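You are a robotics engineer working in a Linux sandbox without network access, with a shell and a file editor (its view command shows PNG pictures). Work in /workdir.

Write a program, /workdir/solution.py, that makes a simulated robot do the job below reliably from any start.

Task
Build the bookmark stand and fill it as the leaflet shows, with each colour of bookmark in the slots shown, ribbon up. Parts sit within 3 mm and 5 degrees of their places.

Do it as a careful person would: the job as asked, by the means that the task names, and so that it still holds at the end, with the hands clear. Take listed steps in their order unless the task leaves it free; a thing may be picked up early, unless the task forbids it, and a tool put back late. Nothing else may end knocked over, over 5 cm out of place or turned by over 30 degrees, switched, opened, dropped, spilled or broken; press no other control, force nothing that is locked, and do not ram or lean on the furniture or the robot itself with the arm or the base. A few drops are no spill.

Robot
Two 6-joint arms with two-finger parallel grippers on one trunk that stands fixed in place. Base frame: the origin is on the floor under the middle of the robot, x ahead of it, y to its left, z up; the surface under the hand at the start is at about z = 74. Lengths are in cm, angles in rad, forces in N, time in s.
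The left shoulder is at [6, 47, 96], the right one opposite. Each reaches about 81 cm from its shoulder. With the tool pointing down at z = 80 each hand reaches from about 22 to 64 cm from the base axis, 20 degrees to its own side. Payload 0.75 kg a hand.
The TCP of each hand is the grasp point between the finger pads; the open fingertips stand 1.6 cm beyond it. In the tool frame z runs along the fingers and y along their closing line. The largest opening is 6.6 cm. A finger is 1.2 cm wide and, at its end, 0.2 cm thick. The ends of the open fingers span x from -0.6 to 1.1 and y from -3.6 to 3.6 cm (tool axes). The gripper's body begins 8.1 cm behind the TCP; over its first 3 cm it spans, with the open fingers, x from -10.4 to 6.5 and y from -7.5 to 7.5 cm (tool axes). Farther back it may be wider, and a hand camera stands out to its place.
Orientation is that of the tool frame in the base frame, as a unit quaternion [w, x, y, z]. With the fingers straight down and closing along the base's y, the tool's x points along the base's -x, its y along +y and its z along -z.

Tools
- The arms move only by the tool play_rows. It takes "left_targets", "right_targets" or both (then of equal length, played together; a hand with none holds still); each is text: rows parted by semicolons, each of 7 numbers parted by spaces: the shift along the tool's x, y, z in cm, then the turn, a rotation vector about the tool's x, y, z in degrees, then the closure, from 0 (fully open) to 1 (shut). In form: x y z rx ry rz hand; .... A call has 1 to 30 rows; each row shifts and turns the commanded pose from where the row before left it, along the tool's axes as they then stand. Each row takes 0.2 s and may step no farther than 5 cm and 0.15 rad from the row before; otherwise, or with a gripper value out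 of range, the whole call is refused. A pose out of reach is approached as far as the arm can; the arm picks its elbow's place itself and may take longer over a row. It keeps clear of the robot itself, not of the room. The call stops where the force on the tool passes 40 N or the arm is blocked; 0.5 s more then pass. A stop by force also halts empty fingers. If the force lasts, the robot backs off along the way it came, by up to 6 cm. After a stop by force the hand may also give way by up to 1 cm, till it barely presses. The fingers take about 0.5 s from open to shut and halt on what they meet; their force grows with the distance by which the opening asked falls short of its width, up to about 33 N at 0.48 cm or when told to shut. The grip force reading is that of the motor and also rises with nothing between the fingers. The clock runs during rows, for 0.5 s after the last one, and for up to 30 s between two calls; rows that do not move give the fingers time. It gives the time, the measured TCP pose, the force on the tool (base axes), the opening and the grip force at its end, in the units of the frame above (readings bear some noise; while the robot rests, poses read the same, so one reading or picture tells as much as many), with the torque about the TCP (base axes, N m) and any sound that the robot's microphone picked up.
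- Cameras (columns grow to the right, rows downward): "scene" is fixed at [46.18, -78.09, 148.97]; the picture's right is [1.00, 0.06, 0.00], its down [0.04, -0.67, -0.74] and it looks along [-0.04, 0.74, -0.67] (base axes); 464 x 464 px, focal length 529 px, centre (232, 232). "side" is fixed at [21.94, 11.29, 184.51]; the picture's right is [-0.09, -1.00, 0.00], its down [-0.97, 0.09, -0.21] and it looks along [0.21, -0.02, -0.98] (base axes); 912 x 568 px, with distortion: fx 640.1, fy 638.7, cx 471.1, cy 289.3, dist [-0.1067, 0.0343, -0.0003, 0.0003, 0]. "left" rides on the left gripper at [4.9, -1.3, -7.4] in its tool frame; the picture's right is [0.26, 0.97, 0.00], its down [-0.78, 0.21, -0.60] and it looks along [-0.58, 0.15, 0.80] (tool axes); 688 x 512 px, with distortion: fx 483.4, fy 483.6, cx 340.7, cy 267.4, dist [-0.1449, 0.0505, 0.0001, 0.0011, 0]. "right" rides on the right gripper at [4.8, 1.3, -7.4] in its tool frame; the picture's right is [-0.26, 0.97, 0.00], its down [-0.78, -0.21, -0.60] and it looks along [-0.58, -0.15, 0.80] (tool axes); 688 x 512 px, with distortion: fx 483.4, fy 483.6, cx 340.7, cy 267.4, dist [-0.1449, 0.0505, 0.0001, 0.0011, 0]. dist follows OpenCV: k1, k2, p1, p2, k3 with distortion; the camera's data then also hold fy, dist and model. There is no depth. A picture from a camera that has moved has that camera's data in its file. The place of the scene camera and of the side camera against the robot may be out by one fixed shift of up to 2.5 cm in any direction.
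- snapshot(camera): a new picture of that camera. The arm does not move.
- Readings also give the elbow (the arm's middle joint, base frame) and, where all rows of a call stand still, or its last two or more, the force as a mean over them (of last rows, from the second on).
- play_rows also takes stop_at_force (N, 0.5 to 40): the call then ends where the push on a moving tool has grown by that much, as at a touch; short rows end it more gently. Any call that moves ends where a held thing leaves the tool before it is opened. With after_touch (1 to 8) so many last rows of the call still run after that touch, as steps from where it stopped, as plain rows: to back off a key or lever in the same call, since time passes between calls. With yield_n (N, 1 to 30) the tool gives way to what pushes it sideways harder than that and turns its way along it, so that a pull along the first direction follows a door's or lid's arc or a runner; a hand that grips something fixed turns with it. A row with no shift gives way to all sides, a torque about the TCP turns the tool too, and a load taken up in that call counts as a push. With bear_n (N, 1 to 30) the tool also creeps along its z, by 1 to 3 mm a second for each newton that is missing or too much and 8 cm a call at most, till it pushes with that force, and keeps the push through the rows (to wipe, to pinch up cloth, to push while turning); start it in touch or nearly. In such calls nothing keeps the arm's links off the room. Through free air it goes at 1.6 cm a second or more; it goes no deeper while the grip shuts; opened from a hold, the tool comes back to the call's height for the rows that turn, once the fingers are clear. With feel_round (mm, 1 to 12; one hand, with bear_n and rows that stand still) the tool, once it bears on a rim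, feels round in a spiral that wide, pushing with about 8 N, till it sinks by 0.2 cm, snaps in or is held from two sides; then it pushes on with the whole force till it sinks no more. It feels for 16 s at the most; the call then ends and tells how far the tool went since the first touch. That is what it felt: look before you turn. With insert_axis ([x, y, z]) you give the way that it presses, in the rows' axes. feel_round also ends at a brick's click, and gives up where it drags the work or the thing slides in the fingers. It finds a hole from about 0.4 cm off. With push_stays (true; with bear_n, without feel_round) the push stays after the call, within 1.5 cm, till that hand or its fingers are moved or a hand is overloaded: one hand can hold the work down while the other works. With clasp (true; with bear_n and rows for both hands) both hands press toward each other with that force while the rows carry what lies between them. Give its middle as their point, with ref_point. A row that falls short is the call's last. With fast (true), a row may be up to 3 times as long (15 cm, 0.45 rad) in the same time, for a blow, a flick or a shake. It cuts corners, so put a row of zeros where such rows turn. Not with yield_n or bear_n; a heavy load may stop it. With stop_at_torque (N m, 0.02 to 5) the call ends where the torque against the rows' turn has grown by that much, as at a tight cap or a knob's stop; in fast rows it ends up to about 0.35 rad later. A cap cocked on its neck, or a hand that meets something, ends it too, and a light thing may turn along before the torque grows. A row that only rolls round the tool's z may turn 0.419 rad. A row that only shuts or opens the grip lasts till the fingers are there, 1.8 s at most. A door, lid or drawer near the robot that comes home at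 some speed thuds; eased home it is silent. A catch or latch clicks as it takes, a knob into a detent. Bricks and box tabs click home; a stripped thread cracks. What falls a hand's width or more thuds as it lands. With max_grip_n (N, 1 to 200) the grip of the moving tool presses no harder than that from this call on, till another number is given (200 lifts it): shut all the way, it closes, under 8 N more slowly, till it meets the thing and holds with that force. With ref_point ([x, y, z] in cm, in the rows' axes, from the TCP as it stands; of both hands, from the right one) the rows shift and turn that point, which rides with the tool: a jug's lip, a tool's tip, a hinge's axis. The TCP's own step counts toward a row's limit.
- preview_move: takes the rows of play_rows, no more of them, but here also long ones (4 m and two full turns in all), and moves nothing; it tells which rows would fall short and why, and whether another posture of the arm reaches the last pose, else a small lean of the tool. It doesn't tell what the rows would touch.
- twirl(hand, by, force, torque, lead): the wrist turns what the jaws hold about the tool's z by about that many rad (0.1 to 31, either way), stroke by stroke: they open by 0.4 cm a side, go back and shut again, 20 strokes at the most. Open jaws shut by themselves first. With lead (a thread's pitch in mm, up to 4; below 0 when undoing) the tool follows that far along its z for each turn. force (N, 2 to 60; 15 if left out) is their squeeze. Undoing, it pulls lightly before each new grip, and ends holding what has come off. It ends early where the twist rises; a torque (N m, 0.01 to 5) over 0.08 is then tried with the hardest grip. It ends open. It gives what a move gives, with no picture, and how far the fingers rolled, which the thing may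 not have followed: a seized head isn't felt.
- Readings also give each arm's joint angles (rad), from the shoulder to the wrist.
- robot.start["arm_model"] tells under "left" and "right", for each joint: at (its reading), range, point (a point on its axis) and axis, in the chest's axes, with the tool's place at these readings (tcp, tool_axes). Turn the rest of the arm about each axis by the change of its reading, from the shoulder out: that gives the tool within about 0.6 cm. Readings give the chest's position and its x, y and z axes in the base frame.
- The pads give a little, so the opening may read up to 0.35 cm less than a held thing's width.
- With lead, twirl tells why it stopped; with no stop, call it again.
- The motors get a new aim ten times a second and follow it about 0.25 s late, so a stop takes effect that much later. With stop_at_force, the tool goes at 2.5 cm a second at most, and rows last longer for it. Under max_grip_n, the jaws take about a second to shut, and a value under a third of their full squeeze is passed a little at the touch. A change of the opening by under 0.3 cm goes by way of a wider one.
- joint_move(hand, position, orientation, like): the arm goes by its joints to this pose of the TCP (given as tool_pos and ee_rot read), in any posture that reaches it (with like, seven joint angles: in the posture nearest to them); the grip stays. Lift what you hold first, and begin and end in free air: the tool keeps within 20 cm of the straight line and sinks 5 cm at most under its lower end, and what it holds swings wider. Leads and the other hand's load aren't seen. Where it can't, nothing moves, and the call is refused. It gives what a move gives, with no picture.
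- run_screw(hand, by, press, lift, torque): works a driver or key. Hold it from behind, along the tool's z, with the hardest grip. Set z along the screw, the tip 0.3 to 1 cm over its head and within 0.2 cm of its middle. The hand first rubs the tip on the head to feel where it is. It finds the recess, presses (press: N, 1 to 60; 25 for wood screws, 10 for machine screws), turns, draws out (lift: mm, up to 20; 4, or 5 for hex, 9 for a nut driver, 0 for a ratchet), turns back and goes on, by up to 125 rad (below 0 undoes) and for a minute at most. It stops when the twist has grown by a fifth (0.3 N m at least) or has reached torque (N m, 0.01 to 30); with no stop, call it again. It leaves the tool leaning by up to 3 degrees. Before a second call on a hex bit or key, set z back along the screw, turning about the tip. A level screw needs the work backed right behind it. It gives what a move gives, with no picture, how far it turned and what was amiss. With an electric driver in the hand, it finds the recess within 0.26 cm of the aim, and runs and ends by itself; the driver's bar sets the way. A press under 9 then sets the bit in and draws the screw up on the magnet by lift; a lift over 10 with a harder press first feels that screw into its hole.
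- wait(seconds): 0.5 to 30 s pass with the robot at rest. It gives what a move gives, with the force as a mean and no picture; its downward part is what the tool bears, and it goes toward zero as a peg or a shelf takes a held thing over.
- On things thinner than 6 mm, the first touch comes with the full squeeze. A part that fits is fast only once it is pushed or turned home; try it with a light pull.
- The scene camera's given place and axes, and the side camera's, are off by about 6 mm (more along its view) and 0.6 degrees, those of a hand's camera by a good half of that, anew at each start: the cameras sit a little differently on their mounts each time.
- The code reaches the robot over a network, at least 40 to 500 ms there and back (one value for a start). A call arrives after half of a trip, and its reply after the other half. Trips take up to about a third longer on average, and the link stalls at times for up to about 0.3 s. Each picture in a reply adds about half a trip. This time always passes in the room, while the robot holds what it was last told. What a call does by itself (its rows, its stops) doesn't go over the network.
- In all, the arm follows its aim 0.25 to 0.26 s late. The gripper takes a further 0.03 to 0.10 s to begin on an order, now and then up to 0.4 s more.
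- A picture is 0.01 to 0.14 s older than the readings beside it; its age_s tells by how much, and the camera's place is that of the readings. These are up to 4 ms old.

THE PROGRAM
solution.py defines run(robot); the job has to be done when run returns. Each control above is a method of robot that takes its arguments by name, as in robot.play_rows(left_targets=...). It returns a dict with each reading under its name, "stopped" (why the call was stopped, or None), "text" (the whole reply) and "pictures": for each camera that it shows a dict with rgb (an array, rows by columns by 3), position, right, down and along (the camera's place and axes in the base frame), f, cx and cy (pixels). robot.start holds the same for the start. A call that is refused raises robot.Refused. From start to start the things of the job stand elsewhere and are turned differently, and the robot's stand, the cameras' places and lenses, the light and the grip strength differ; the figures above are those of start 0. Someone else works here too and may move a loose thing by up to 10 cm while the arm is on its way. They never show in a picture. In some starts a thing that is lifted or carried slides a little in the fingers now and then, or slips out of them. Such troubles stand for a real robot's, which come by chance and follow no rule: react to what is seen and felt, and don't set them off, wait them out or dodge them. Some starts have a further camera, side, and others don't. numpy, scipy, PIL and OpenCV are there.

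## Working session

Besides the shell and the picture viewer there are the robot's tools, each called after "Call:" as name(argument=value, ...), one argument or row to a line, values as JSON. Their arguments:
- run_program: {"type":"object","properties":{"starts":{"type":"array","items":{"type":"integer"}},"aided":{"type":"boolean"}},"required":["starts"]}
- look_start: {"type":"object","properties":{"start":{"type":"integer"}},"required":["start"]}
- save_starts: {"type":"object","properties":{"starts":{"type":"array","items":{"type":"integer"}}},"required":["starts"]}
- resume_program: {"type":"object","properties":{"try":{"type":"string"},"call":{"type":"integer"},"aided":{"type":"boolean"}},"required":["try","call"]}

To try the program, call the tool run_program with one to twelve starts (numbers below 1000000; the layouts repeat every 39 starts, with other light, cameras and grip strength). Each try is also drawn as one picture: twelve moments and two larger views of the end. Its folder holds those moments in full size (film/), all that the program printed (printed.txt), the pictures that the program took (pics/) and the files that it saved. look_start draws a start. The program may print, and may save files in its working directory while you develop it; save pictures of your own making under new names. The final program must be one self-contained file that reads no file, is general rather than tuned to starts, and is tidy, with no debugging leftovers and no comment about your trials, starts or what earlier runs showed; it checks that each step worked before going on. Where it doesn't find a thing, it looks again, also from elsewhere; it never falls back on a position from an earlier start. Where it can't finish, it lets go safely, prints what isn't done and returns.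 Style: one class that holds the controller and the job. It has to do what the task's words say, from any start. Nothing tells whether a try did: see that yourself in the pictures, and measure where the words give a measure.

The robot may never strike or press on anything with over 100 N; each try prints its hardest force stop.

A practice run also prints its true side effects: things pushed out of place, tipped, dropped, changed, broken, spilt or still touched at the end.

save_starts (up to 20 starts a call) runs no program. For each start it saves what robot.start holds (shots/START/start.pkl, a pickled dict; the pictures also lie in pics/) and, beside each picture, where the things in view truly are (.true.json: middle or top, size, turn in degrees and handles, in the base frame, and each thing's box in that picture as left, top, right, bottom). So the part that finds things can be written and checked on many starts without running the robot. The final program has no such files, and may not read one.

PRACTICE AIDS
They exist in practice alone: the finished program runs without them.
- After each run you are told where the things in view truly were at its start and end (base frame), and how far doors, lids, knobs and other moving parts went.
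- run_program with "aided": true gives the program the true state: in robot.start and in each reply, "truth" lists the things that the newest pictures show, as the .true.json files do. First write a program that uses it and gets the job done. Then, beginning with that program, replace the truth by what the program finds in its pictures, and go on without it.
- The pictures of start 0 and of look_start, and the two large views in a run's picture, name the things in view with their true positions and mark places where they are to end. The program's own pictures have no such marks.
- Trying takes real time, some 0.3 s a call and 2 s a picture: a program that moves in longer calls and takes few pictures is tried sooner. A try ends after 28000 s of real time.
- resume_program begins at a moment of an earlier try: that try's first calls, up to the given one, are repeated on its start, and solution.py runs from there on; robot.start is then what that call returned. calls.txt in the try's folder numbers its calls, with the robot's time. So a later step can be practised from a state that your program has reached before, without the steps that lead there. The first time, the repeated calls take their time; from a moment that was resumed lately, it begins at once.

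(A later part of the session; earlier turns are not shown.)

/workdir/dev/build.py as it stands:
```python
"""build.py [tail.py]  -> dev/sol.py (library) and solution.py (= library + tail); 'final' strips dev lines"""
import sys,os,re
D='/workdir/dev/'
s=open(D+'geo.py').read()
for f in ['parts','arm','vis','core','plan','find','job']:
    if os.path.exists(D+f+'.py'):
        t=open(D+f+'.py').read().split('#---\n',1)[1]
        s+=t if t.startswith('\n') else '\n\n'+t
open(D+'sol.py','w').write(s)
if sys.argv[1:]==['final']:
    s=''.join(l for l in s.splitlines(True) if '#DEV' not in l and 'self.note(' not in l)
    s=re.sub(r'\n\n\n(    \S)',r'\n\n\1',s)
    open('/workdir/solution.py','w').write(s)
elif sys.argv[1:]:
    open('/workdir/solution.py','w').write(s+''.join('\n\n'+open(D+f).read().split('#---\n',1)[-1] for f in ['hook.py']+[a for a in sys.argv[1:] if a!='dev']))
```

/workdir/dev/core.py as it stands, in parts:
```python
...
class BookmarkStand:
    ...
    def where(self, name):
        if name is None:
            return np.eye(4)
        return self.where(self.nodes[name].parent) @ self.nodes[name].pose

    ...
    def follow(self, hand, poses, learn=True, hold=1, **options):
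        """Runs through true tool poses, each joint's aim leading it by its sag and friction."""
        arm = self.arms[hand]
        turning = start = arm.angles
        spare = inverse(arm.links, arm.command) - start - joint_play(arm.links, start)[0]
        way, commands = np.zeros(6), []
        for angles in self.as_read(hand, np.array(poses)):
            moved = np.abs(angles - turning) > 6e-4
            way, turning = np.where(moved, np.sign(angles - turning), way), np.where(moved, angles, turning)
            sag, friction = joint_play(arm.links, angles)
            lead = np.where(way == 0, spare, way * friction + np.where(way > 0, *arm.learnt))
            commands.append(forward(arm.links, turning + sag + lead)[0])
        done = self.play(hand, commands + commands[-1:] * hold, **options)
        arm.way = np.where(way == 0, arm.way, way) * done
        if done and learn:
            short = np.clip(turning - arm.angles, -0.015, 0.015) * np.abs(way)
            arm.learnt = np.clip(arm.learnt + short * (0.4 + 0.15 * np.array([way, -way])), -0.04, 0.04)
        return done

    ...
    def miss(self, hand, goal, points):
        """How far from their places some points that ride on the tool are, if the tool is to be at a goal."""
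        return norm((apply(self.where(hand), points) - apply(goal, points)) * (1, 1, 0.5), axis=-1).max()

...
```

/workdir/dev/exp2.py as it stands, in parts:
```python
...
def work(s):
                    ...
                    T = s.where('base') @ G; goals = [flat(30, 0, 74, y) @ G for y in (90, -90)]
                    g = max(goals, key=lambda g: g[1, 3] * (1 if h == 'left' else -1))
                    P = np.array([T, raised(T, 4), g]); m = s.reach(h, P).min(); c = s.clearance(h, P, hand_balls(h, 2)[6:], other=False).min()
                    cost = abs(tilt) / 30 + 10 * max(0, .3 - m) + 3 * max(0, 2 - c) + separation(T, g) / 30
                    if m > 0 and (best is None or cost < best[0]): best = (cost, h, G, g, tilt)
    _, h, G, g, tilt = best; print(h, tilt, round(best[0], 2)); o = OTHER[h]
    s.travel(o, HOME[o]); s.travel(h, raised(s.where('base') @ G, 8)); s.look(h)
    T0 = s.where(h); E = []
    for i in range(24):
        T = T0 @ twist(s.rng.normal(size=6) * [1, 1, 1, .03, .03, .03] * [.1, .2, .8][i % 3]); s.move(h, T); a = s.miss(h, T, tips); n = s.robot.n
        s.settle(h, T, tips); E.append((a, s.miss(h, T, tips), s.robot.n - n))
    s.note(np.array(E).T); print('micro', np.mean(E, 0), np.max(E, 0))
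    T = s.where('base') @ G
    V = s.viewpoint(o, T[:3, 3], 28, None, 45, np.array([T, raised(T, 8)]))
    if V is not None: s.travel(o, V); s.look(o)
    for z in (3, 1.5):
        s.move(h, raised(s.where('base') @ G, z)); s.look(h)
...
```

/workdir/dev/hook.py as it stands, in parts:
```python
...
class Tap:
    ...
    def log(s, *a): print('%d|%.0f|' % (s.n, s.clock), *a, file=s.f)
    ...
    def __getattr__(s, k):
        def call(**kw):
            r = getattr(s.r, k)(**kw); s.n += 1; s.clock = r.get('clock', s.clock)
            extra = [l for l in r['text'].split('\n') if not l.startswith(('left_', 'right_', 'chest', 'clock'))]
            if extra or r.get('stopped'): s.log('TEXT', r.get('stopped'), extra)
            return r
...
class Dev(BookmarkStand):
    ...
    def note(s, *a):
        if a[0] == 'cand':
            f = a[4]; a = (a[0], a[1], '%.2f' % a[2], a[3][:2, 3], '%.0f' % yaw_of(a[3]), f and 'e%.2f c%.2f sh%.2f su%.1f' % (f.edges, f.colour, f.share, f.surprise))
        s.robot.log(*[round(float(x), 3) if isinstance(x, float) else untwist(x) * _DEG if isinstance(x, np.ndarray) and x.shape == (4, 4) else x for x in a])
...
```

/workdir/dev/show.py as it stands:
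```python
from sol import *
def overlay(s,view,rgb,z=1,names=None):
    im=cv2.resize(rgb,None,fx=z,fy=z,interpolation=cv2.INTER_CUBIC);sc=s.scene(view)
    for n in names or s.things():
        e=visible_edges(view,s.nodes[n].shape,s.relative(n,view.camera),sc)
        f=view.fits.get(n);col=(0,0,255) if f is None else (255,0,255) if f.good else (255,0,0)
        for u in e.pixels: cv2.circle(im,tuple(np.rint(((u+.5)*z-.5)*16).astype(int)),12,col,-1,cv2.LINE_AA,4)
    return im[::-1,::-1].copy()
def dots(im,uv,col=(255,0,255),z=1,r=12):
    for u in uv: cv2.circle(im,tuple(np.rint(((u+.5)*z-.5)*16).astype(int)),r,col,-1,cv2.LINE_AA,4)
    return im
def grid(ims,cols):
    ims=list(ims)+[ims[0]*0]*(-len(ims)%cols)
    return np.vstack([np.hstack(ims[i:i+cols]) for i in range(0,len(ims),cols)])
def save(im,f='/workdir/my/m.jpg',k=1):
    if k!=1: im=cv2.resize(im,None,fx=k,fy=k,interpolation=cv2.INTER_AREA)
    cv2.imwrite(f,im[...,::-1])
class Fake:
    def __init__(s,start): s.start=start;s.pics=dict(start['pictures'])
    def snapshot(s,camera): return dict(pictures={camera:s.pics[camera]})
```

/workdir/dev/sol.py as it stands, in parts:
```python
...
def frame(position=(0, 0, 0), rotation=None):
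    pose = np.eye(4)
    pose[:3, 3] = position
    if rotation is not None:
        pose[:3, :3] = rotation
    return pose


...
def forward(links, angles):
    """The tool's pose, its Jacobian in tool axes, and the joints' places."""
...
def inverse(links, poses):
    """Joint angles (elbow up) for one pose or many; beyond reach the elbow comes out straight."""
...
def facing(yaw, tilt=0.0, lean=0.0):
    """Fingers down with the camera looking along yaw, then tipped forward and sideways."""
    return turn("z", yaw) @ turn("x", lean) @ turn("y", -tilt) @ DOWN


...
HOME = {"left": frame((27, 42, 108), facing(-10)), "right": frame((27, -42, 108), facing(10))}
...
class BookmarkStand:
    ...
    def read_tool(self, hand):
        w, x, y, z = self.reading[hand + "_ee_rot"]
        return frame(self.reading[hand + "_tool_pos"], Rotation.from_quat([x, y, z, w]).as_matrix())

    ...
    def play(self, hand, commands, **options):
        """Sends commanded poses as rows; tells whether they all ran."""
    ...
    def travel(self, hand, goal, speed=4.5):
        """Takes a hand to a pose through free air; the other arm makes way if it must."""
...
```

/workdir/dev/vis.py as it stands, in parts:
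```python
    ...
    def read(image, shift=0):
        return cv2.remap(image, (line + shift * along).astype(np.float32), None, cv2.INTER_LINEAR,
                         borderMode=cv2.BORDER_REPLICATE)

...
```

```bash
cd /workdir; grep -v "^ \|^Trace\|^$" runs/007_start24/log.txt | cut -c1-520; sed -i "s/if a\[0\] == 'cand'/if isinstance(a[0], str) and a[0] == 'cand'/" dev/hook.py; sed -i 's/for i in range(24):/for i in range(12):/' dev/exp2.py; python3 - <<'EOF'
s=open('/workdir/dev/core.py').read()
s=s.replace('''            arm.way = np.where(way == 0, arm.way, way)
''','''            self.note("settle", short * 1e3, lead * 1e3, self.miss(hand, goal, points))
            arm.way = np.where(way == 0, arm.way, way)
''')
open('/workdir/dev/core.py','w').write(s)
EOF
python3 dev/build.py exp2.py; head -c 600 runs/007_start24/calls.txt
```

```text
3|4| TEXT None ["left joints allow a turn about the tool's z of: [3.142, -2.793]"]
4|4| SEE l 
4|4| cand rack 0.27 [53.39 26.51] -96 e0.72 c0.81 sh0.93 su1.0
4|4| cand rack 0.26 [53.52 26.07] -96 e0.72 c0.81 sh0.93 su0.9
4|4| SEE l rack 0.67/0.80/174/0.5; side 2 0.65/0.84/219/0.5(-1.4 -2.3 -0.0 y-5 t0/0); side 1 0.77/0.75/214/0.6(-0.1 -2.4 -0.0 y-5 t0/0); back board 0.86/0.91/87/0.3(-0.7 -2.0 0.0 y-5 t0/0); sign 0.83/0.86/74/0.4(-0.7 -1.6 0.0 y-5 t0/0)
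4|4| cand holder 0.10 [50.64 26.63] -96 e0.24 c0.39 sh0.86 su1.2
4|4| cand rail 1 0.55 [50.39 26.42] -93 e0.95 c0.99 sh0.75 su1.2
4|4| cand rail 1 0.54 [50.3  27.36] 84 e0.94 c0.99 sh0.75 su1.6
4|4| cand rail 1 0.54 [50.54 27.58] 85 e0.94 c0.99 sh0.75 su1.7
4|4| SEE l rail 1 0.96/0.99/154/0.5(-0.7 -1.2 0.0 y-5 t0/1)
4|4| cand rail 2 0.20 [32.99 25.51] -73 e1.00 c0.99 sh0.36 su0.6
4|4| cand rail 2 0.17 [70.11  5.2 ] 80 e0.43 c0.68 sh0.55 su1.2
4|4| cand rail 2 0.15 [68.12 16.32] -13 e0.42 c0.46 sh1.00 su3.1
5|8| TEXT None ["right joints allow a turn about the tool's z of: [2.967, -3.142]"]
6|8| SEE r 
6|8| cand holder 0.17 [ 52.23 -32.49] 84 e0.54 c0.82 sh0.93 su1.8
6|8| cand holder 0.16 [ 52.9  -31.99] -95 e0.51 c0.83 sh0.92 su2.2
6|8| SEE r holder 0.54/0.90/163/1.3(0.4 -0.8 0.0 y-3 t0/0); bm4 0.82/0.75/85/1.0(0.8 -1.0 0.0 y-3 t1/1); bm2 0.62/0.93/80/0.9(0.3 -1.0 0.0 y-3 t1/1); bm3 0.87/0.95/69/0.8(0.5 -1.0 -0.0 y-3 t1/1); bm6 0.77/0.87/84/0.6(0.2 -0.6 -0.0 y-3 t1/1); bm8 0.77/0.90/82/1.0(0.8 -0.6 -0.0 y-3 t1/1); bm5 0.77/0.98/88/1.3(0.0 -0.6 0.0 y-3 t1/1); bm7 0.78/0.91/74/0.8(0.5 -0.6 -0.0 y-3 t1/1); bm1 0.66/0.85/13/0.4(-0.1 -1.0 -0.0 y-2 t1/0)
6|8| cand base 0.13 [ 54.53 -14.52] -96 e0.23 c0.45 sh0.76 su1.3
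6|8| cand base 0.13 [ 53.75 -14.96] -101 e0.26 c0.44 sh0.74 su1.3
6|8| cand base 0.10 [ 55.76 -14.05] -74 e0.07 c0.30 sh0.72 su0.9
7|13| TEXT None ["left joints allow a turn about the tool's z of: [3.316, -2.618]"]
8|13| SEE l !holder 0.38/0.57/75/2.3(0.1 0.2 -0.0 y-0 t0/0); !rail 1 0.32/0.64/124/2.2(0.5 0.0 0.0 y-0 t0/0); rack 0.88/0.64/66/0.8; !sign 0.11/0.91/20/0.0(0.5 -0.0 0.0 y-0 t0/0); bm8 0.46/0.70/54/2.6(0.1 0.2 -0.0 y-0 t1/1); bm4 0.67/0.79/69/0.9(0.1 0.2 -0.0 y-0 t1/1); bm3 0.52/0.88/67/0.4(0.0 0.2 -0.0 y-0 t1/1); bm2 0.60/0.85/60/0.4(0.0 0.1 -0.0 y-0 t1/1); side 2 0.63/0.91/10/0.1(0.4 -0.1 0.0 y-0 t0/0)
8|13| cand base 0.71 [54.38 -2.94] -98 e0.80 c0.98 sh1.00 su1.1
8|13| cand base 0.70 [54.47 -3.02] -99 e0.80 c0.98 sh1.00 su1.0
8|13| cand base 0.70 [54.66 -2.67] 81 e0.80 c0.98 sh1.00 su1.1
8|13| SEE l base 0.80/0.98/120/0.9(0.5 0.1 -0.0 y-1 t0/0)
8|13| cand rail 2 0.30 [35.11 24.39] 110 e0.94 c0.77 sh0.46 su1.3
8|13| cand rail 2 0.20 [34.87 25.54] -70 e0.93 c0.77 sh0.46 su0.8
8|13| SEE l rail 2 0.93/0.77/116/0.2(0.8 0.2 0.1 y-1 t0/0)
9|18| TEXT None ["left joints allow a turn about the tool's z of: [2.618, -3.316]"]
10|18| SEE l rack 0.59/0.68/86/2.2; side 2 0.61/0.77/180/0.5(0.3 0.2 -0.0 y0 t0/0); rail 2 0.93/0.87/187/5.1(0.5 0.2 0.2 y-0 t0/1); rail 1 0.93/0.98/173/1.6(0.3 0.2 0.1 y0 t0/0); side 1 0.59/0.65/147/0.4(0.3 0.2 -0.0 y-0 t0/0); base 0.79/0.92/96/1.2(0.4 0.2 -0.0 y-0 t0/0); sign 0.77/0.93/90/0.7(0.4 0.2 0.0 y0 t0/0); holder 0.51/0.70/53/0.5(0.4 0.2 -0.0 y0 t0/0); back board 0.95/0.87/53/0.3(0.4 0.2 0.0 y0 t0/0); bm8 0.49/0.64/13/0.2(0.3 0.2 -0.0 y0 t1/1); bm4 0.72/0.57/7/0.1(0.4 0.2 0.0 y0 t1/1)
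11|22| TEXT None ["right joints allow a turn about the tool's z of: [2.967, -2.967]"]
12|22| SEE r rack 0.52/0.73/139/1.6; side 2 0.62/0.94/166/2.3(0.3 0.1 -0.0 y0 t0/0); side 1 0.52/0.90/138/1.0(0.3 0.1 -0.0 y-0 t0/0); rail 1 0.81/0.87/133/1.1(0.2 0.1 0.1 y0 t0/0); base 0.71/0.96/141/0.7(0.4 0.1 0.0 y-0 t0/0); holder 0.53/0.82/108/0.3(0.4 0.1 -0.0 y0 t0/0); back board 0.81/0.87/74/0.3(0.3 0.1 0.0 y0 t0/0); sign 0.62/0.81/71/0.3(0.3 0.0 0.0 y0 t0/0); rail 2 0.50/0.54/53/1.0(0.4 -0.0 0.2 y-0 t0/1); bm8 0.74/0.87/33/0.3(0.3 0.1 -0.0 y0 t1/1); bm4 0.94/0.69/16/0.6(0.4 0.1 -0.0 y0 t1/1)
13|27| TEXT None ["right joints allow a turn about the tool's z of: [2.967, -3.142]"]
14|32| TEXT None ["left joints allow a turn about the tool's z of: [3.665, -2.269]"]
15|32| SEE l rack 0.49/0.88/62/0.9(0.3 0.1 -0.0 y0 t0/0); side 2 0.87/0.93/77/1.1(0.3 0.1 -0.0 y0 t0/0); back board 0.87/0.86/67/0.6(0.3 0.1 0.0 y0 t0/0); base 1.00/0.98/38/1.4(0.4 0.1 0.0 y-0 t0/0); sign 1.00/0.83/19/0.5(0.3 0.1 0.0 y0 t0/0)
16|34| TEXT None ["left joints allow a turn about the tool's z of: [3.665, -2.269]"]
17|35| TEXT None ["left joints allow a turn about the tool's z of: [3.665, -2.269]"]
18|36| TEXT None ["left joints allow a turn about the tool's z of: [3.665, -2.269]"]
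19|37| TEXT None ["left joints allow a turn about the tool's z of: [3.665, -2.269]"]
20|38| TEXT None ["left joints allow a turn about the tool's z of: [3.665, -2.269]"]
21|39| TEXT None ["left joints allow a turn about the tool's z of: [3.665, -2.269]"]
22|40| TEXT None ["left joints allow a turn about the tool's z of: [3.665, -2.269]"]
23|41| TEXT None ["left joints allow a turn about the tool's z of: [3.665, -2.269]"]
24|42| TEXT None ["left joints allow a turn about the tool's z of: [3.665, -2.269]"]
25|43| TEXT None ["left joints allow a turn about the tool's z of: [3.665, -2.269]"]
26|44| TEXT None ["left joints allow a turn about the tool's z of: [3.665, -2.269]"]
27|46| TEXT None ["left joints allow a turn about the tool's z of: [3.665, -2.269]"]
28|47| TEXT None ["left joints allow a turn about the tool's z of: [3.665, -2.269]"]
29|48| TEXT None ["left joints allow a turn about the tool's z of: [3.665, -2.269]"]
30|49| TEXT None ["left joints allow a turn about the tool's z of: [3.665, -2.269]"]
31|50| TEXT None ["left joints allow a turn about the tool's z of: [3.665, -2.269]"]
32|51| TEXT None ["left joints allow a turn about the tool's z of: [3.665, -2.269]"]
33|52| TEXT None ["left joints allow a turn about the tool's z of: [3.84, -2.269]"]
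34|54| TEXT None ["left joints allow a turn about the tool's z of: [3.84, -2.269]"]
35|54| TEXT None ["left joints allow a turn about the tool's z of: [3.665, -2.269]"]
36|56| TEXT None ["left joints allow a turn about the tool's z of: [3.665, -2.269]"]
37|57| TEXT None ["left joints allow a turn about the tool's z of: [3.665, -2.269]"]
38|58| TEXT None ["left joints allow a turn about the tool's z of: [3.665, -2.269]"]
39|59| TEXT None ["left joints allow a turn about the tool's z of: [3.665, -2.269]"]
40|60| TEXT None ["left joints allow a turn about the tool's z of: [3.665, -2.269]"]
41|61| TEXT None ["left joints allow a turn about the tool's z of: [3.665, -2.269]"]
42|62| TEXT None ["left joints allow a turn about the tool's z of: [3.665, -2.269]"]
43|63| TEXT None ["left joints allow a turn about the tool's z of: [3.665, -2.269]"]
44|64| TEXT None ["left joints allow a turn about the tool's z of: [3.665, -2.269]"]
45|66| TEXT None ["left joints allow a turn about the tool's z of: [3.665, -2.269]"]
46|67| TEXT None ["left joints allow a turn about the tool's z of: [3.665, -2.269]"]
47|68| TEXT None ["left joints allow a turn about the tool's z of: [3.665, -2.269]"]
48|69| TEXT None ["left joints allow a turn about the tool's z of: [3.665, -2.269]"]
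49|70| TEXT None ["left joints allow a turn about the tool's z of: [3.665, -2.269]"]
50|71| TEXT None ["left joints allow a turn about the tool's z of: [3.665, -2.269]"]
51|72| TEXT None ["left joints allow a turn about the tool's z of: [3.665, -2.269]"]
52|73| TEXT None ["left joints allow a turn about the tool's z of: [3.665, -2.269]"]
53|74| TEXT None ["left joints allow a turn about the tool's z of: [3.665, -2.269]"]
54|75| TEXT None ["left joints allow a turn about the tool's z of: [3.665, -2.269]"]
55|76| TEXT None ["left joints allow a turn about the tool's z of: [3.665, -2.269]"]
56|78| TEXT None ["left joints allow a turn about the tool's z of: [3.665, -2.269]"]
57|79| TEXT None ["left joints allow a turn about the tool's z of: [3.665, -2.269]"]
58|80| TEXT None ["left joints allow a turn about the tool's z of: [3.665, -2.269]"]
59|81| TEXT None ["left joints allow a turn about the tool's z of: [3.665, -2.269]"]
60|82| TEXT None ["left joints allow a turn about the tool's z of: [3.665, -2.269]"]
61|83| TEXT None ["left joints allow a turn about the tool's z of: [3.665, -2.269]"]
62|84| TEXT None ["left joints allow a turn about the tool's z of: [3.665, -2.269]"]
63|85| TEXT None ["left joints allow a turn about the tool's z of: [3.665, -2.269]"]
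64|86| TEXT None ["left joints allow a turn about the tool's z of: [3.665, -2.269]"]
65|88| TEXT None ["left joints allow a turn about the tool's z of: [3.665, -2.269]"]
66|89| TEXT None ["left joints allow a turn about the tool's z of: [3.665, -2.269]"]
67|90| TEXT None ["left joints allow a turn about the tool's z of: [3.665, -2.269]"]
68|91| TEXT None ["left joints allow a turn about the tool's z of: [3.665, -2.269]"]
69|92| TEXT None ["left joints allow a turn about the tool's z of: [3.665, -2.269]"]
70|93| TEXT None ["left joints allow a turn about the tool's z of: [3.665, -2.269]"]
71|94| TEXT None ["left joints allow a turn about the tool's z of: [3.665, -2.269]"]
72|95| TEXT None ["left joints allow a turn about the tool's z of: [3.665, -2.269]"]
73|96| TEXT None ["left joints allow a turn about the tool's z of: [3.665, -2.269]"]
74|97| TEXT None ["left joints allow a turn about the tool's z of: [3.665, -2.269]"]
75|98| TEXT None ["left joints allow a turn about the tool's z of: [3.665, -2.269]"]
76|100| TEXT None ["left joints allow a turn about the tool's z of: [3.84, -2.269]"]
77|101| TEXT None ["left joints allow a turn about the tool's z of: [3.665, -2.269]"]
78|102| TEXT None ["left joints allow a turn about the tool's z of: [3.665, -2.269]"]
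79|103| TEXT None ["left joints allow a turn about the tool's z of: [3.665, -2.269]"]
80|104| TEXT None ["left joints allow a turn about the tool's z of: [3.665, -2.269]"]
81|105| TEXT None ["left joints allow a turn about the tool's z of: [3.665, -2.269]"]
82|106| TEXT None ["left joints allow a turn about the tool's z of: [3.665, -2.269]"]
83|107| TEXT None ["left joints allow a turn about the tool's z of: [3.665, -2.269]"]
84|108| TEXT None ["left joints allow a turn about the tool's z of: [3.665, -2.269]"]
85|110| TEXT None ["left joints allow a turn about the tool's z of: [3.665, -2.269]"]
86|111| TEXT None ["left joints allow a turn about the tool's z of: [3.665, -2.269]"]
87|112| TEXT None ["left joints allow a turn about the tool's z of: [3.665, -2.269]"]
88|113| TEXT None ["left joints allow a turn about the tool's z of: [3.665, -2.269]"]
89|114| TEXT None ["left joints allow a turn about the tool's z of: [3.665, -2.269]"]
90|115| TEXT None ["left joints allow a turn about the tool's z of: [3.665, -2.269]"]
91|116| TEXT None ["left joints allow a turn about the tool's z of: [3.665, -2.269]"]
92|117| TEXT None ["left joints allow a turn about the tool's z of: [3.665, -2.269]"]
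93|118| TEXT None ["left joints allow a turn about the tool's z of: [3.665, -2.269]"]
94|119| TEXT None ["left joints allow a turn about the tool's z of: [3.665, -2.269]"]
95|120| TEXT None ["left joints allow a turn about the tool's z of: [3.665, -2.269]"]
96|122| TEXT None ["left joints allow a turn about the tool's z of: [3.665, -2.269]"]
97|123| TEXT None ["left joints allow a turn about the tool's z of: [3.665, -2.269]"]
98|124| TEXT None ["left joints allow a turn about the tool's z of: [3.665, -2.269]"]
99|125| TEXT None ["left joints allow a turn about the tool's z of: [3.665, -2.443]"]
100|126| TEXT None ["left joints allow a turn about the tool's z of: [3.665, -2.443]"]
101|127| TEXT None ["left joints allow a turn about the tool's z of: [3.665, -2.443]"]
102|128| TEXT None ["left joints allow a turn about the tool's z of: [3.665, -2.443]"]
103|129| TEXT None ["left joints allow a turn about the tool's z of: [3.665, -2.443]"]
104|130| TEXT None ["left joints allow a turn about the tool's z of: [3.665, -2.269]"]
105|131| TEXT None ["left joints allow a turn about the tool's z of: [3.665, -2.269]"]
106|132| TEXT None ["left joints allow a turn about the tool's z of: [3.665, -2.269]"]
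107|134| TEXT None ["left joints allow a turn about the tool's z of: [3.665, -2.269]"]
108|135| TEXT None ["left joints allow a turn about the tool's z of: [3.665, -2.269]"]
109|136| TEXT None ["left joints allow a turn about the tool's z of: [3.665, -2.269]"]
110|137| TEXT None ["left joints allow a turn about the tool's z of: [3.665, -2.269]"]
111|138| TEXT None ["left joints allow a turn about the tool's z of: [3.665, -2.269]"]
112|139| TEXT None ["left joints allow a turn about the tool's z of: [3.665, -2.269]"]
113|140| TEXT None ["left joints allow a turn about the tool's z of: [3.665, -2.269]"]
114|141| TEXT None ["left joints allow a turn about the tool's z of: [3.665, -2.269]"]
115|142| TEXT None ["left joints allow a turn about the tool's z of: [3.665, -2.269]"]
116|144| TEXT None ["left joints allow a turn about the tool's z of: [3.665, -2.269]"]
117|145| TEXT None ["left joints allow a turn about the tool's z of: [3.665, -2.269]"]
118|146| TEXT None ["left joints allow a turn about the tool's z of: [3.665, -2.269]"]
119|147| TEXT None ["left joints allow a turn about the tool's z of: [3.665, -2.269]"]
120|148| TEXT None ["left joints allow a turn about the tool's z of: [3.665, -2.269]"]
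121|149| TEXT None ["left joints allow a turn about the tool's z of: [3.665, -2.269]"]
122|150| TEXT None ["left joints allow a turn about the tool's z of: [3.665, -2.269]"]
123|151| TEXT None ["left joints allow a turn about the tool's z of: [3.665, -2.269]"]
124|152| TEXT None ["left joints allow a turn about the tool's z of: [3.665, -2.269]"]
125|153| TEXT None ["left joints allow a turn about the tool's z of: [3.665, -2.269]"]
126|154| TEXT None ["left joints allow a turn about the tool's z of: [3.665, -2.269]"]
127|156| TEXT None ["left joints allow a turn about the tool's z of: [3.665, -2.269]"]
128|157| TEXT None ["left joints allow a turn about the tool's z of: [3.665, -2.269]"]
129|158| TEXT None ["left joints allow a turn about the tool's z of: [3.665, -2.269]"]
130|159| TEXT None ["left joints allow a turn about the tool's z of: [3.665, -2.269]"]
131|160| TEXT None ["left joints allow a turn about the tool's z of: [3.665, -2.269]"]
132|161| TEXT None ["left joints allow a turn about the tool's z of: [3.665, -2.269]"]
133|162| TEXT None ["left joints allow a turn about the tool's z of: [3.665, -2.269]"]
134|164| TEXT None ["left joints allow a turn about the tool's z of: [3.665, -2.269]"]
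135|164| TEXT None ["left joints allow a turn about the tool's z of: [3.665, -2.269]"]
136|166| TEXT None ["left joints allow a turn about the tool's z of: [3.665, -2.269]"]
137|167| TEXT None ["left joints allow a turn about the tool's z of: [3.665, -2.269]"]
138|168| TEXT None ["left joints allow a turn about the tool's z of: [3.665, -2.269]"]
139|169| TEXT None ["left joints allow a turn about the tool's z of: [3.665, -2.269]"]
140|170| TEXT None ["left joints allow a turn about the tool's z of: [3.665, -2.269]"]
141|171| TEXT None ["left joints allow a turn about the tool's z of: [3.665, -2.269]"]
142|172| TEXT None ["left joints allow a turn about the tool's z of: [3.665, -2.269]"]
143|173| TEXT None ["left joints allow a turn about the tool's z of: [3.665, -2.269]"]
144|174| TEXT None ["left joints allow a turn about the tool's z of: [3.665, -2.269]"]
145|176| TEXT None ["left joints allow a turn about the tool's z of: [3.665, -2.269]"]
146|177| TEXT None ["left joints allow a turn about the tool's z of: [3.665, -2.269]"]
147|178| TEXT None ["left joints allow a turn about the tool's z of: [3.665, -2.269]"]
148|179| TEXT None ["left joints allow a turn about the tool's z of: [3.665, -2.269]"]
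149|180| TEXT None ["left joints allow a turn about the tool's z of: [3.665, -2.269]"]
150|181| TEXT None ["left joints allow a turn about the tool's z of: [3.665, -2.269]"]
151|182| TEXT None ["left joints allow a turn about the tool's z of: [3.665, -2.269]"]
152|183| TEXT None ["left joints allow a turn about the tool's z of: [3.665, -2.269]"]
153|185| TEXT None ["left joints allow a turn about the tool's z of: [3.665, -2.269]"]
154|186| TEXT None ["left joints allow a turn about the tool's z of: [3.665, -2.269]"]
155|187| TEXT None ["left joints allow a turn about the tool's z of: [3.665, -2.269]"]
156|188| TEXT None ["left joints allow a turn about the tool's z of: [3.665, -2.269]"]
157|189| TEXT None ["left joints allow a turn about the tool's z of: [3.665, -2.269]"]
158|190| TEXT None ["left joints allow a turn about the tool's z of: [3.665, -2.269]"]
159|191| TEXT None ["left joints allow a turn about the tool's z of: [3.665, -2.269]"]
160|192| TEXT None ["left joints allow a turn about the tool's z of: [3.665, -2.269]"]
161|193| TEXT None ["left joints allow a turn about the tool's z of: [3.665, -2.269]"]
162|194| TEXT None ["left joints allow a turn about the tool's z of: [3.665, -2.269]"]
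163|195| TEXT None ["left joints allow a turn about the tool's z of: [3.665, -2.269]"]
164|196| TEXT None ["left joints allow a turn about the tool's z of: [3.665, -2.269]"]
165|198| TEXT None ["left joints allow a turn about the tool's z of: [3.665, -2.269]"]
166|199| TEXT None ["left joints allow a turn about the tool's z of: [3.665, -2.269]"]
167|200| TEXT None ["left joints allow a turn about the tool's z of: [3.665, -2.269]"]
168|201| TEXT None ["left joints allow a turn about the tool's z of: [3.665, -2.269]"]
169|202| TEXT None ["left joints allow a turn about the tool's z of: [3.665, -2.269]"]
170|203| TEXT None ["left joints allow a turn about the tool's z of: [3.665, -2.269]"]
171|204| TEXT None ["left joints allow a turn about the tool's z of: [3.665, -2.269]"]
172|205| TEXT None ["left joints allow a turn about the tool's z of: [3.665, -2.269]"]
173|206| TEXT None ["left joints allow a turn about the tool's z of: [3.665, -2.269]"]
174|207| TEXT None ["left joints allow a turn about the tool's z of: [3.665, -2.269]"]
175|208| TEXT None ["left joints allow a turn about the tool's z of: [3.665, -2.269]"]
176|210| TEXT None ["left joints allow a turn about the tool's z of: [3.665, -2.269]"]
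177|211| TEXT None ["left joints allow a turn about the tool's z of: [3.665, -2.269]"]
178|212| TEXT None ["left joints allow a turn about the tool's z of: [3.665, -2.269]"]
179|213| TEXT None ["left joints allow a turn about the tool's z of: [3.665, -2.269]"]
180|214| TEXT None ["left joints allow a turn about the tool's z of: [3.665, -2.269]"]
181|215| TEXT None ["left joints allow a turn about the tool's z of: [3.665, -2.269]"]
182|216| TEXT None ["left joints allow a turn about the tool's z of: [3.665, -2.269]"]
183|217| TEXT None ["left joints allow a turn about the tool's z of: [3.665, -2.269]"]
184|218| TEXT None ["left joints allow a turn about the tool's z of: [3.665, -2.269]"]
185|219| TEXT None ["left joints allow a turn about the tool's z of: [3.665, -2.269]"]
186|220| TEXT None ["left joints allow a turn about the tool's z of: [3.665, -2.269]"]
187|222| TEXT None ["left joints allow a turn about the tool's z of: [3.665, -2.269]"]
188|223| TEXT None ["left joints allow a turn about the tool's z of: [3.665, -2.269]"]
189|224| TEXT None ["left joints allow a turn about the tool's z of: [3.665, -2.269]"]
190|225| TEXT None ["left joints allow a turn about the tool's z of: [3.665, -2.269]"]
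191|226| TEXT None ["left joints allow a turn about the tool's z of: [3.665, -2.269]"]
192|227| TEXT None ["left joints allow a turn about the tool's z of: [3.665, -2.269]"]
193|228| TEXT None ["left joints allow a turn about the tool's z of: [3.84, -2.094]"]
193|228| Traceback (most recent call last):
ValueError: The truth value of an array with more than one element is ambiguous. Use a.any() or a.all()
193|228| END real 121 cpu 8
1 0.4 s snapshot
2 1.1 s snapshot
3 4.5 s play_rows
4 4.7 s snapshot
5 8.4 s play_rows
6 8.6 s snapshot
7 13.4 s play_rows
8 13.6 s snapshot
9 18.5 s play_rows
10 18.7 s snapshot
11 22.0 s play_rows
12 22.2 s snapshot
13 26.6 s play_rows
14 32.1 s play_rows
15 32.2 s snapshot
16 33.7 s play_rows
17 34.8 s play_rows
18 35.8 s play_rows
19 36.9 s play_rows
20 38.0 s play_rows
21 39.1 s play_rows
22 40.1 s play_rows
23 41.2 s play_rows
24 42.3 s play_rows
25 43.4 s play_rows
26 44.4 s play_rows
27 45.5 s play_rows
28 46.6 s play_rows
29 47.6 s play_rows
30 48.7 s play_rows
31 50.0 s play_rows
32 
```

Call:
run_program(
  starts=[13,26],
  aided=true,
)

```text
start 13: the program ran to its end; ended at 161 s after 125 calls; force stops 0; side effects: none; picture: runs/008_start13/film.png
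truly, at the start (base frame, cm): bookmark stand base middle [46.0, 9.8, 74.7], turned -105.0 degrees; stepped side middle [63.9, 49.7, 80.1], turned -90.0 degrees; stepped side middle [63.9, 35.3, 80.1], turned -90.0 degrees; slotted rail middle [34.7, 43.0, 75.1], turned 63.0 degrees; slotted rail middle [50.7, 42.5, 75.9], turned -90.0 degrees; pink sign middle [55.3, 42.5, 76.8], turned -90.0 degrees; blue back board middle [59.5, 42.5, 77.6], turned -90.0 degrees; green bookmark middle [59.1, -22.6, 82.7], turned -83.0 degrees; pink bookmark middle [50.8, -29.4, 82.7], turned -83.0 degrees; yellow bookmark middle [48.6, -12.1, 82.7], turned -83.0 degrees; blue bookmark middle [58.2, -16.9, 82.7], turned -83.0 degrees; yellow bookmark middle [59.8, -28.3, 82.7], turned -83.0 degrees; blue bookmark middle [50.2, -23.6, 82.7], turned -83.0 degrees; green bookmark middle [49.5, -17.8, 82.7], turned -83.0 degrees; pink bookmark middle [57.8, -11.1, 82.7], turned -83.0 degrees; wood parts board middle [54.5, 42.5, 75.9], turned -90.0 degrees
truly, at the end (base frame, cm): bookmark stand base middle [30.7, 0.2, 74.7], turned -90.0 degrees; stepped side middle [63.9, 49.7, 80.1], turned -90.0 degrees; stepped side middle [63.9, 35.3, 80.1], turned -90.0 degrees; slotted rail middle [34.7, 43.0, 75.1], turned 63.0 degrees; slotted rail middle [50.7, 42.5, 75.9], turned -90.0 degrees; pink sign middle [55.3, 42.5, 76.8], turned -90.0 degrees; blue back board middle [59.5, 42.5, 77.6], turned -90.0 degrees; green bookmark middle [59.1, -22.6, 82.7], turned -83.0 degrees; pink bookmark middle [50.8, -29.4, 82.7], turned -83.0 degrees; yellow bookmark middle [48.6, -12.1, 82.7], turned -83.0 degrees; blue bookmark middle [58.2, -16.9, 82.7], turned -83.0 degrees; yellow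 bookmark middle [59.8, -28.3, 82.7], turned -83.0 degrees; blue bookmark middle [50.2, -23.6, 82.7], turned -83.0 degrees; green bookmark middle [49.5, -17.8, 82.7], turned -83.0 degrees; pink bookmark middle [57.8, -11.1, 82.7], turned -83.0 degrees; bookmark holder middle [54.2, -20.2, 75.6], turned -83.0 degrees
missing ['holder']
left 0 0.72
micro [0.2  0.1  6.25] [0.49 0.26 7.  ]
grip 1.24
slip [-0.07  0.25 -0.05 -0.48  0.1   0.91] (-0.3 0.1 0.0 y0 t0/0)
slip [ 0.06 -0.13  0.03  0.43 -0.29 -0.58] (-0.3 0.0 -0.0 y0 t0/0)

start 26: the program ran to its end; ended at 170 s after 133 calls; force stops 0; side effects: none; picture: runs/008_start26/film.png
truly, at the start (base frame, cm): bookmark stand base middle [53.2, -2.6, 74.7], turned -23.0 degrees; stepped side middle [63.9, 39.7, 80.1], turned -90.0 degrees; stepped side middle [63.9, 25.3, 80.1], turned -90.0 degrees; slotted rail middle [48.9, 30.9, 75.9], turned -90.0 degrees; slotted rail middle [34.0, 28.3, 75.1], turned -65.0 degrees; pink sign middle [55.3, 32.5, 76.8], turned -90.0 degrees; blue back board middle [59.5, 32.5, 77.6], turned -90.0 degrees; green bookmark middle [58.4, -32.5, 82.7], turned -85.0 degrees; pink bookmark middle [49.9, -39.1, 82.7], turned -85.0 degrees; yellow bookmark middle [48.0, -21.8, 82.7], turned -85.0 degrees; blue bookmark middle [57.5, -26.8, 82.7], turned -85.0 degrees; yellow bookmark middle [58.9, -38.3, 82.7], turned -85.0 degrees; blue bookmark middle [49.4, -33.3, 82.7], turned -85.0 degrees; green bookmark middle [48.9, -27.6, 82.7], turned -85.0 degrees; pink bookmark middle [57.3, -21.0, 82.7], turned -85.0 degrees
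truly, at the end (base frame, cm): bookmark stand base middle [30.3, -0.2, 74.7], turned -89.0 degrees; stepped side middle [63.9, 39.7, 80.1], turned -90.0 degrees; stepped side middle [63.9, 25.3, 80.1], turned -90.0 degrees; slotted rail middle [48.9, 30.9, 75.9], turned -90.0 degrees; slotted rail middle [34.0, 28.3, 75.1], turned -65.0 degrees; pink sign middle [55.3, 32.5, 76.8], turned -90.0 degrees; blue back board middle [59.5, 32.5, 77.6], turned -90.0 degrees; green bookmark middle [58.4, -32.5, 82.7], turned -85.0 degrees; pink bookmark middle [49.9, -39.1, 82.7], turned -85.0 degrees; yellow bookmark middle [48.0, -21.8, 82.7], turned -85.0 degrees; blue bookmark middle [57.5, -26.8, 82.7], turned -85.0 degrees; yellow bookmark middle [58.9, -38.3, 82.7], turned -85.0 degrees; blue bookmark middle [49.4, -33.3, 82.7], turned -85.0 degrees; green bookmark middle [48.9, -27.6, 82.7], turned -85.0 degrees; pink bookmark middle [57.3, -21.0, 82.7], turned -85.0 degrees; wood parts board middle [54.5, 32.5, 75.9], turned -90.0 degrees
missing []
left -20 2.05
micro [0.22 0.12 6.42] [0.35 0.24 7.  ]
grip 1.24
slip [-0.18 -0.01 -0.   -0.09  0.09 -0.27] (-0.0 0.1 0.0 y-0 t0/0)
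slip [ 0.02  0.03  0.   -0.02  0.08  0.82] (0.1 0.1 0.0 y0 t0/0)
```

```bash
cd /workdir
sed -i "s/not l.startswith(('left_', 'right_', 'chest', 'clock'))/not l.startswith(('left_', 'right_', 'chest', 'clock', 'left joints', 'right joints'))/" dev/hook.py; grep "settle" runs/008_start13/log.txt | sed -n 8,30p | tr -s ' ' | cut -c1-150; grep "down\|drag\|END" runs/008_start*/log.txt | cut -c14-200; grep "cand holder" runs/008_start13/log.txt | head -8
```

```text
24|41| settle [ 1.07 2.97 -0.52 -3.3 -5.98 4.23] [ 7.26 20.36 -0.47 -2.97 -8.18 3.8 ] 0.14
25|42| settle [ 1.37 3.45 -1.92 4.07 4.54 3.19] [ 1.23 3.11 -1.73 6.47 6.89 2.87] 0.208
26|43| settle [ 1.07 3.41 -1.36 3.23 1.13 -6.78] [ 0.96 3.07 -1.22 2.9 1.01 -12.4 ] 0.192
27|44| settle [ 1.14 2.17 1.08 0.03 -3.51 -5.25] [ 1.02 1.96 12.17 -0. -5.96 -4.73] 0.128
28|45| settle [ 0.22 2. -0.61 -4.22 -3.04 7.65] [ -0. 1.8 -11.75 -6.6 -2.74 13.18] 0.147
29|46| settle [ 0.8 -4.04 5.17 -0.38 -5.64 4.71] [ 0.72 -21.32 15.86 0. -5.08 4.24] 0.063
30|47| settle [ 0.84 -4.28 5.58 -1.08 -4.16 -3.13] [ 0.76 -3.85 5.03 -0.97 -3.75 -9.11] 0.084
32|49| settle [ 4.44 -4.26 16.03 3.2 -6.92 0.01] [ 3.99 -21.71 25.63 5.68 -6.23 -0. ] 0.488
33|50| settle [ 0.5 -6.16 2.74 -2.68 1.22 -2.13] [ 0.45 -5.54 2.46 -5.21 3.9 -0. ] 0.129
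34|51| settle [-0.25 -4.95 0.6 6.05 -0.99 -2.57] [-0. -4.45 0.54 8.25 -3.69 -8.61] 0.196
36|53| settle [-3. -1.31 9.24 2.91 -5.36 -1.06] [-2.7 -1.18 8.32 2.62 -7.62 0. ] 0.233
37|54| settle [-0.42 0.52 0.97 -1.91 1.33 -0.76] [-0.38 18.17 0.88 -4.52 3.99 0. ] 0.104
38|55| settle [ 0.93 0.07 -6.1 -1.18 2.66 2.09] [ 7.14 -0. -16.69 -1.06 2.39 0. ] 0.182
39|56| settle [ 0.58 0.83 0.93 -0.52 -6.87 5.83] [ 0.52 0.75 12.03 0. -8.98 11.55] 0.129
40|58| settle [ 0.73 0.47 1.46 -1.15 -0.78 4.12] [ 0.66 0.42 1.31 -1.03 -0.71 3.71] 0.064
41|58| settle [ 1.06 0.08 1.99 3.1 0.52 -5.5 ] [ 0.95 -0. 1.79 5.59 0. -11.25] 0.188
42|60| settle [ 0.49 -0.34 2.4 3.16 0.46 -8.08] [ 0.45 -18. 2.16 2.85 0. -7.27] 0.184
44|62| settle [ 2.91 -3.85 4.79 -1.63 -3.29 6.43] [ 2.62 -3.46 15.51 -1.46 -5.76 5.78] 0.142
45|63| settle [ 2.86 -1.01 6.81 -0.43 -5.75 -3.91] [ 2.58 -0.91 6.13 0. -5.18 -9.82] 0.227
46|64| settle [-0.17 1.42 3.41 0.71 -2.1 0.46] [-0. 18.95 3.07 0. -1.89 0. ] 0.128
47|65| settle [-3.55 1.84 -7.91 4.83 5.86 -1.08] [ -9.49 1.66 -18.32 7.15 8.07 0. ] 0.181
48|66| settle [-3.69 1.81 -5.34 -3.28 0.05 -1.65] [-3.32 1.63 -4.81 -5.76 -0. 0. ] 0.309
49|67| settle [-1.3 1.25 6.03 -4.19 -4.4 -0.56] [-1.17 1.13 16.63 -3.77 -6.76 0. ] 0.236
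t13/log.txt:114|140| down [-0.07 -0.03 -0.11 -0.   -0.   -0.15]
t13/log.txt:114|140| down [-0.07 -0.03 -0.11 -0.   -0.   -0.15]
t13/log.txt:119|151| drag [-0.31  0.33 -0.07  0.01 -0.59 -0.66] [7.2, -2.7, -4.3] 1.24
t13/log.txt:121|156| drag [-0.31  0.64 -0.05 -0.36 -0.02  0.02] [-1.0, 8.0, 2.4] 1.24
t13/log.txt:125|160| END real 103 cpu 11
t26/log.txt:121|148| down [ 0.03  0.07 -0.13  0.27  0.09  0.22]
t26/log.txt:121|148| down [ 0.03  0.07 -0.13  0.27  0.09  0.22]
t26/log.txt:126|157| drag [-0.7  -0.22 -0.22  0.3  -0.21 -0.17] [5.3, -5.1, -4.9] 1.24
t26/log.txt:129|165| drag [-0.15 -0.04 -0.04  0.42 -0.31 -0.17] [-2.3, 3.1, 1.0] 1.24
t26/log.txt:133|170| END real 108 cpu 9
4|3| cand holder 0.12 [48.89 42.59] -96 e0.13 c0.35 sh0.83 su1.8
6|9| cand holder 0.17 [69.43 -4.39] 39 e0.20 c0.60 sh0.85 su2.1
6|9| cand holder 0.16 [69.63 -3.77] -140 e0.18 c0.59 sh0.88 su1.3
6|9| cand holder 0.13 [70.11  1.58] 12 e0.19 c0.61 sh0.73 su2.8
10|18| cand holder 0.09 [ 55.5  -21.12] -52 e0.48 c0.53 sh0.27 su2.5
12|22| cand holder 0.09 [ 45.31 -31.07] -145 e0.19 c0.58 sh0.13 su0.9
120|151| cand holder 0.14 [ 51.93 -26.55] -99 e0.74 c0.88 sh0.20 su5.6
120|151| cand holder 0.13 [ 52.94 -24.46] -90 e0.73 c0.88 sh0.20 su3.0
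```

```bash
cd /workdir/dev && cat > exp3.py <<'EOF'
#---
def work(s):
    h = 'left'; a = s.arms[h]; out = []
    s.travel('right', HOME['right']); s.travel(h, frame((30, 8, 88), facing(-90)))
    q0 = inverse(a.links, a.command)
    def go(tag, q, n=2, **kw):
        s.play(h, [forward(a.links, q)[0]] * n, **kw); out.append((tag, q.copy(), a.angles.copy(), s.reading['left_joint angles'], s.reading['left_contact_force'], s.reading['left_wrist_torque']))
    for i in range(10): go('zero', q0)
    for i in range(3): go('zero10', q0, 10)
    for i in range(3):
        s.reading = s.robot.wait(seconds=1); out.append(('wait', q0, inverse(a.links, s.read_tool(h)), s.reading['left_joint angles'], s.reading['left_contact_force'], s.reading['left_wrist_torque']))
    w = np.array([1, 2, 2, .8, .8, 1.2]) * 1e-3
    for k in [*range(0, 20), *range(20, -20, -1), *range(-20, 20)]: go('ramp', q0 + k * w)
    for k in [*range(20, -20, -1), *range(-20, 10)]: go('waist', q0 + 20 * w + (k - 20) * w * [1, 0, 0, 0, 0, 0], 1)
    _pk.dump((out, a.links), open('out.pkl', 'wb'))
Dev.work = work
EOF
python3 build.py exp3.py
```

```text
(no output)
```

Call:
run_program(
  starts=[13],
  aided=true,
)

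```text
start 13: the program ran to its end; ended at 192 s after 188 calls; force stops 0; side effects: none; picture: runs/009_start13/film.png
truly, at the start (base frame, cm): bookmark stand base middle [46.0, 9.8, 74.7], turned -105.0 degrees; stepped side middle [63.9, 49.7, 80.1], turned -90.0 degrees; stepped side middle [63.9, 35.3, 80.1], turned -90.0 degrees; slotted rail middle [34.7, 43.0, 75.1], turned 63.0 degrees; slotted rail middle [50.7, 42.5, 75.9], turned -90.0 degrees; pink sign middle [55.3, 42.5, 76.8], turned -90.0 degrees; blue back board middle [59.5, 42.5, 77.6], turned -90.0 degrees; green bookmark middle [59.1, -22.6, 82.7], turned -83.0 degrees; pink bookmark middle [50.8, -29.4, 82.7], turned -83.0 degrees; yellow bookmark middle [48.6, -12.1, 82.7], turned -83.0 degrees; blue bookmark middle [58.2, -16.9, 82.7], turned -83.0 degrees; yellow bookmark middle [59.8, -28.3, 82.7], turned -83.0 degrees; blue bookmark middle [50.2, -23.6, 82.7], turned -83.0 degrees; green bookmark middle [49.5, -17.8, 82.7], turned -83.0 degrees; pink bookmark middle [57.8, -11.1, 82.7], turned -83.0 degrees; wood parts board middle [54.5, 42.5, 75.9], turned -90.0 degrees
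truly, at the end (base frame, cm): bookmark stand base middle [46.0, 9.8, 74.7], turned -105.0 degrees; stepped side middle [63.9, 49.7, 80.1], turned -90.0 degrees; stepped side middle [63.9, 35.3, 80.1], turned -90.0 degrees; slotted rail middle [34.7, 43.0, 75.1], turned 63.0 degrees; slotted rail middle [50.7, 42.5, 75.9], turned -90.0 degrees; pink sign middle [55.3, 42.5, 76.8], turned -90.0 degrees; blue back board middle [59.5, 42.5, 77.6], turned -90.0 degrees; green bookmark middle [59.1, -22.6, 82.7], turned -83.0 degrees; pink bookmark middle [50.8, -29.4, 82.7], turned -83.0 degrees; yellow bookmark middle [48.6, -12.1, 82.7], turned -83.0 degrees; blue bookmark middle [58.2, -16.9, 82.7], turned -83.0 degrees; yellow bookmark middle [59.8, -28.3, 82.7], turned -83.0 degrees; blue bookmark middle [50.2, -23.6, 82.7], turned -83.0 degrees; green bookmark middle [49.5, -17.8, 82.7], turned -83.0 degrees; pink bookmark middle [57.8, -11.1, 82.7], turned -83.0 degrees; bookmark holder middle [54.2, -20.2, 75.6], turned -83.0 degrees
```

```bash
cd /workdir/dev && cat >> show.py <<'EOF'
def plot(series,w=1000,h=150,label=''):
    im=np.full((h,w,3),255,np.uint8);lo=min(np.min(s) for s in series);hi=max(np.max(s) for s in series)+1e-9
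    for s,c in zip(series,[(0,0,0),(255,0,0),(0,0,255),(0,160,0)]):
        p=np.c_[np.linspace(5,w-5,len(s)),h-5-(np.array(s)-lo)/(hi-lo)*(h-10)];cv2.polylines(im,[(p*16).astype(np.int32)],False,c,1,cv2.LINE_AA,4)
    cv2.putText(im,'%s %.2f..%.2f'%(label,lo,hi),(5,14),0,.45,(0,0,0));im[-1]=128;return im
EOF
cat > b4.py <<'EOF'
from show import *
import pickle,glob
np.set_printoptions(linewidth=200,suppress=True,precision=1)
o,L=pickle.load(open(sorted(glob.glob('../runs/*/out.pkl'))[-1],'rb'))
C=np.array([x[1] for x in o]);Q=np.array([x[2] for x in o]);J=np.array([x[3] for x in o])
print(J[:3],Q[:1]*1e3)
save(np.vstack([plot([(C-C[0])[:,j]*1e3,(Q-C[0])[:,j]*1e3],h=130,label=str(j)) for j in range(6)]),'../my/m.png')
EOF
OMP_NUM_THREADS=1 python3 b4.py
```

```text
[[ 1.   0.4  0.   1.5 -0.   1.1 -0.6]
 [ 1.   0.4  0.   1.5 -0.   1.1 -0.6]
 [ 1.   0.4  0.   1.5 -0.   1.1 -0.6]] [[-1019.    438.9   -34.9     7.7  1145.9   550.2]]
```

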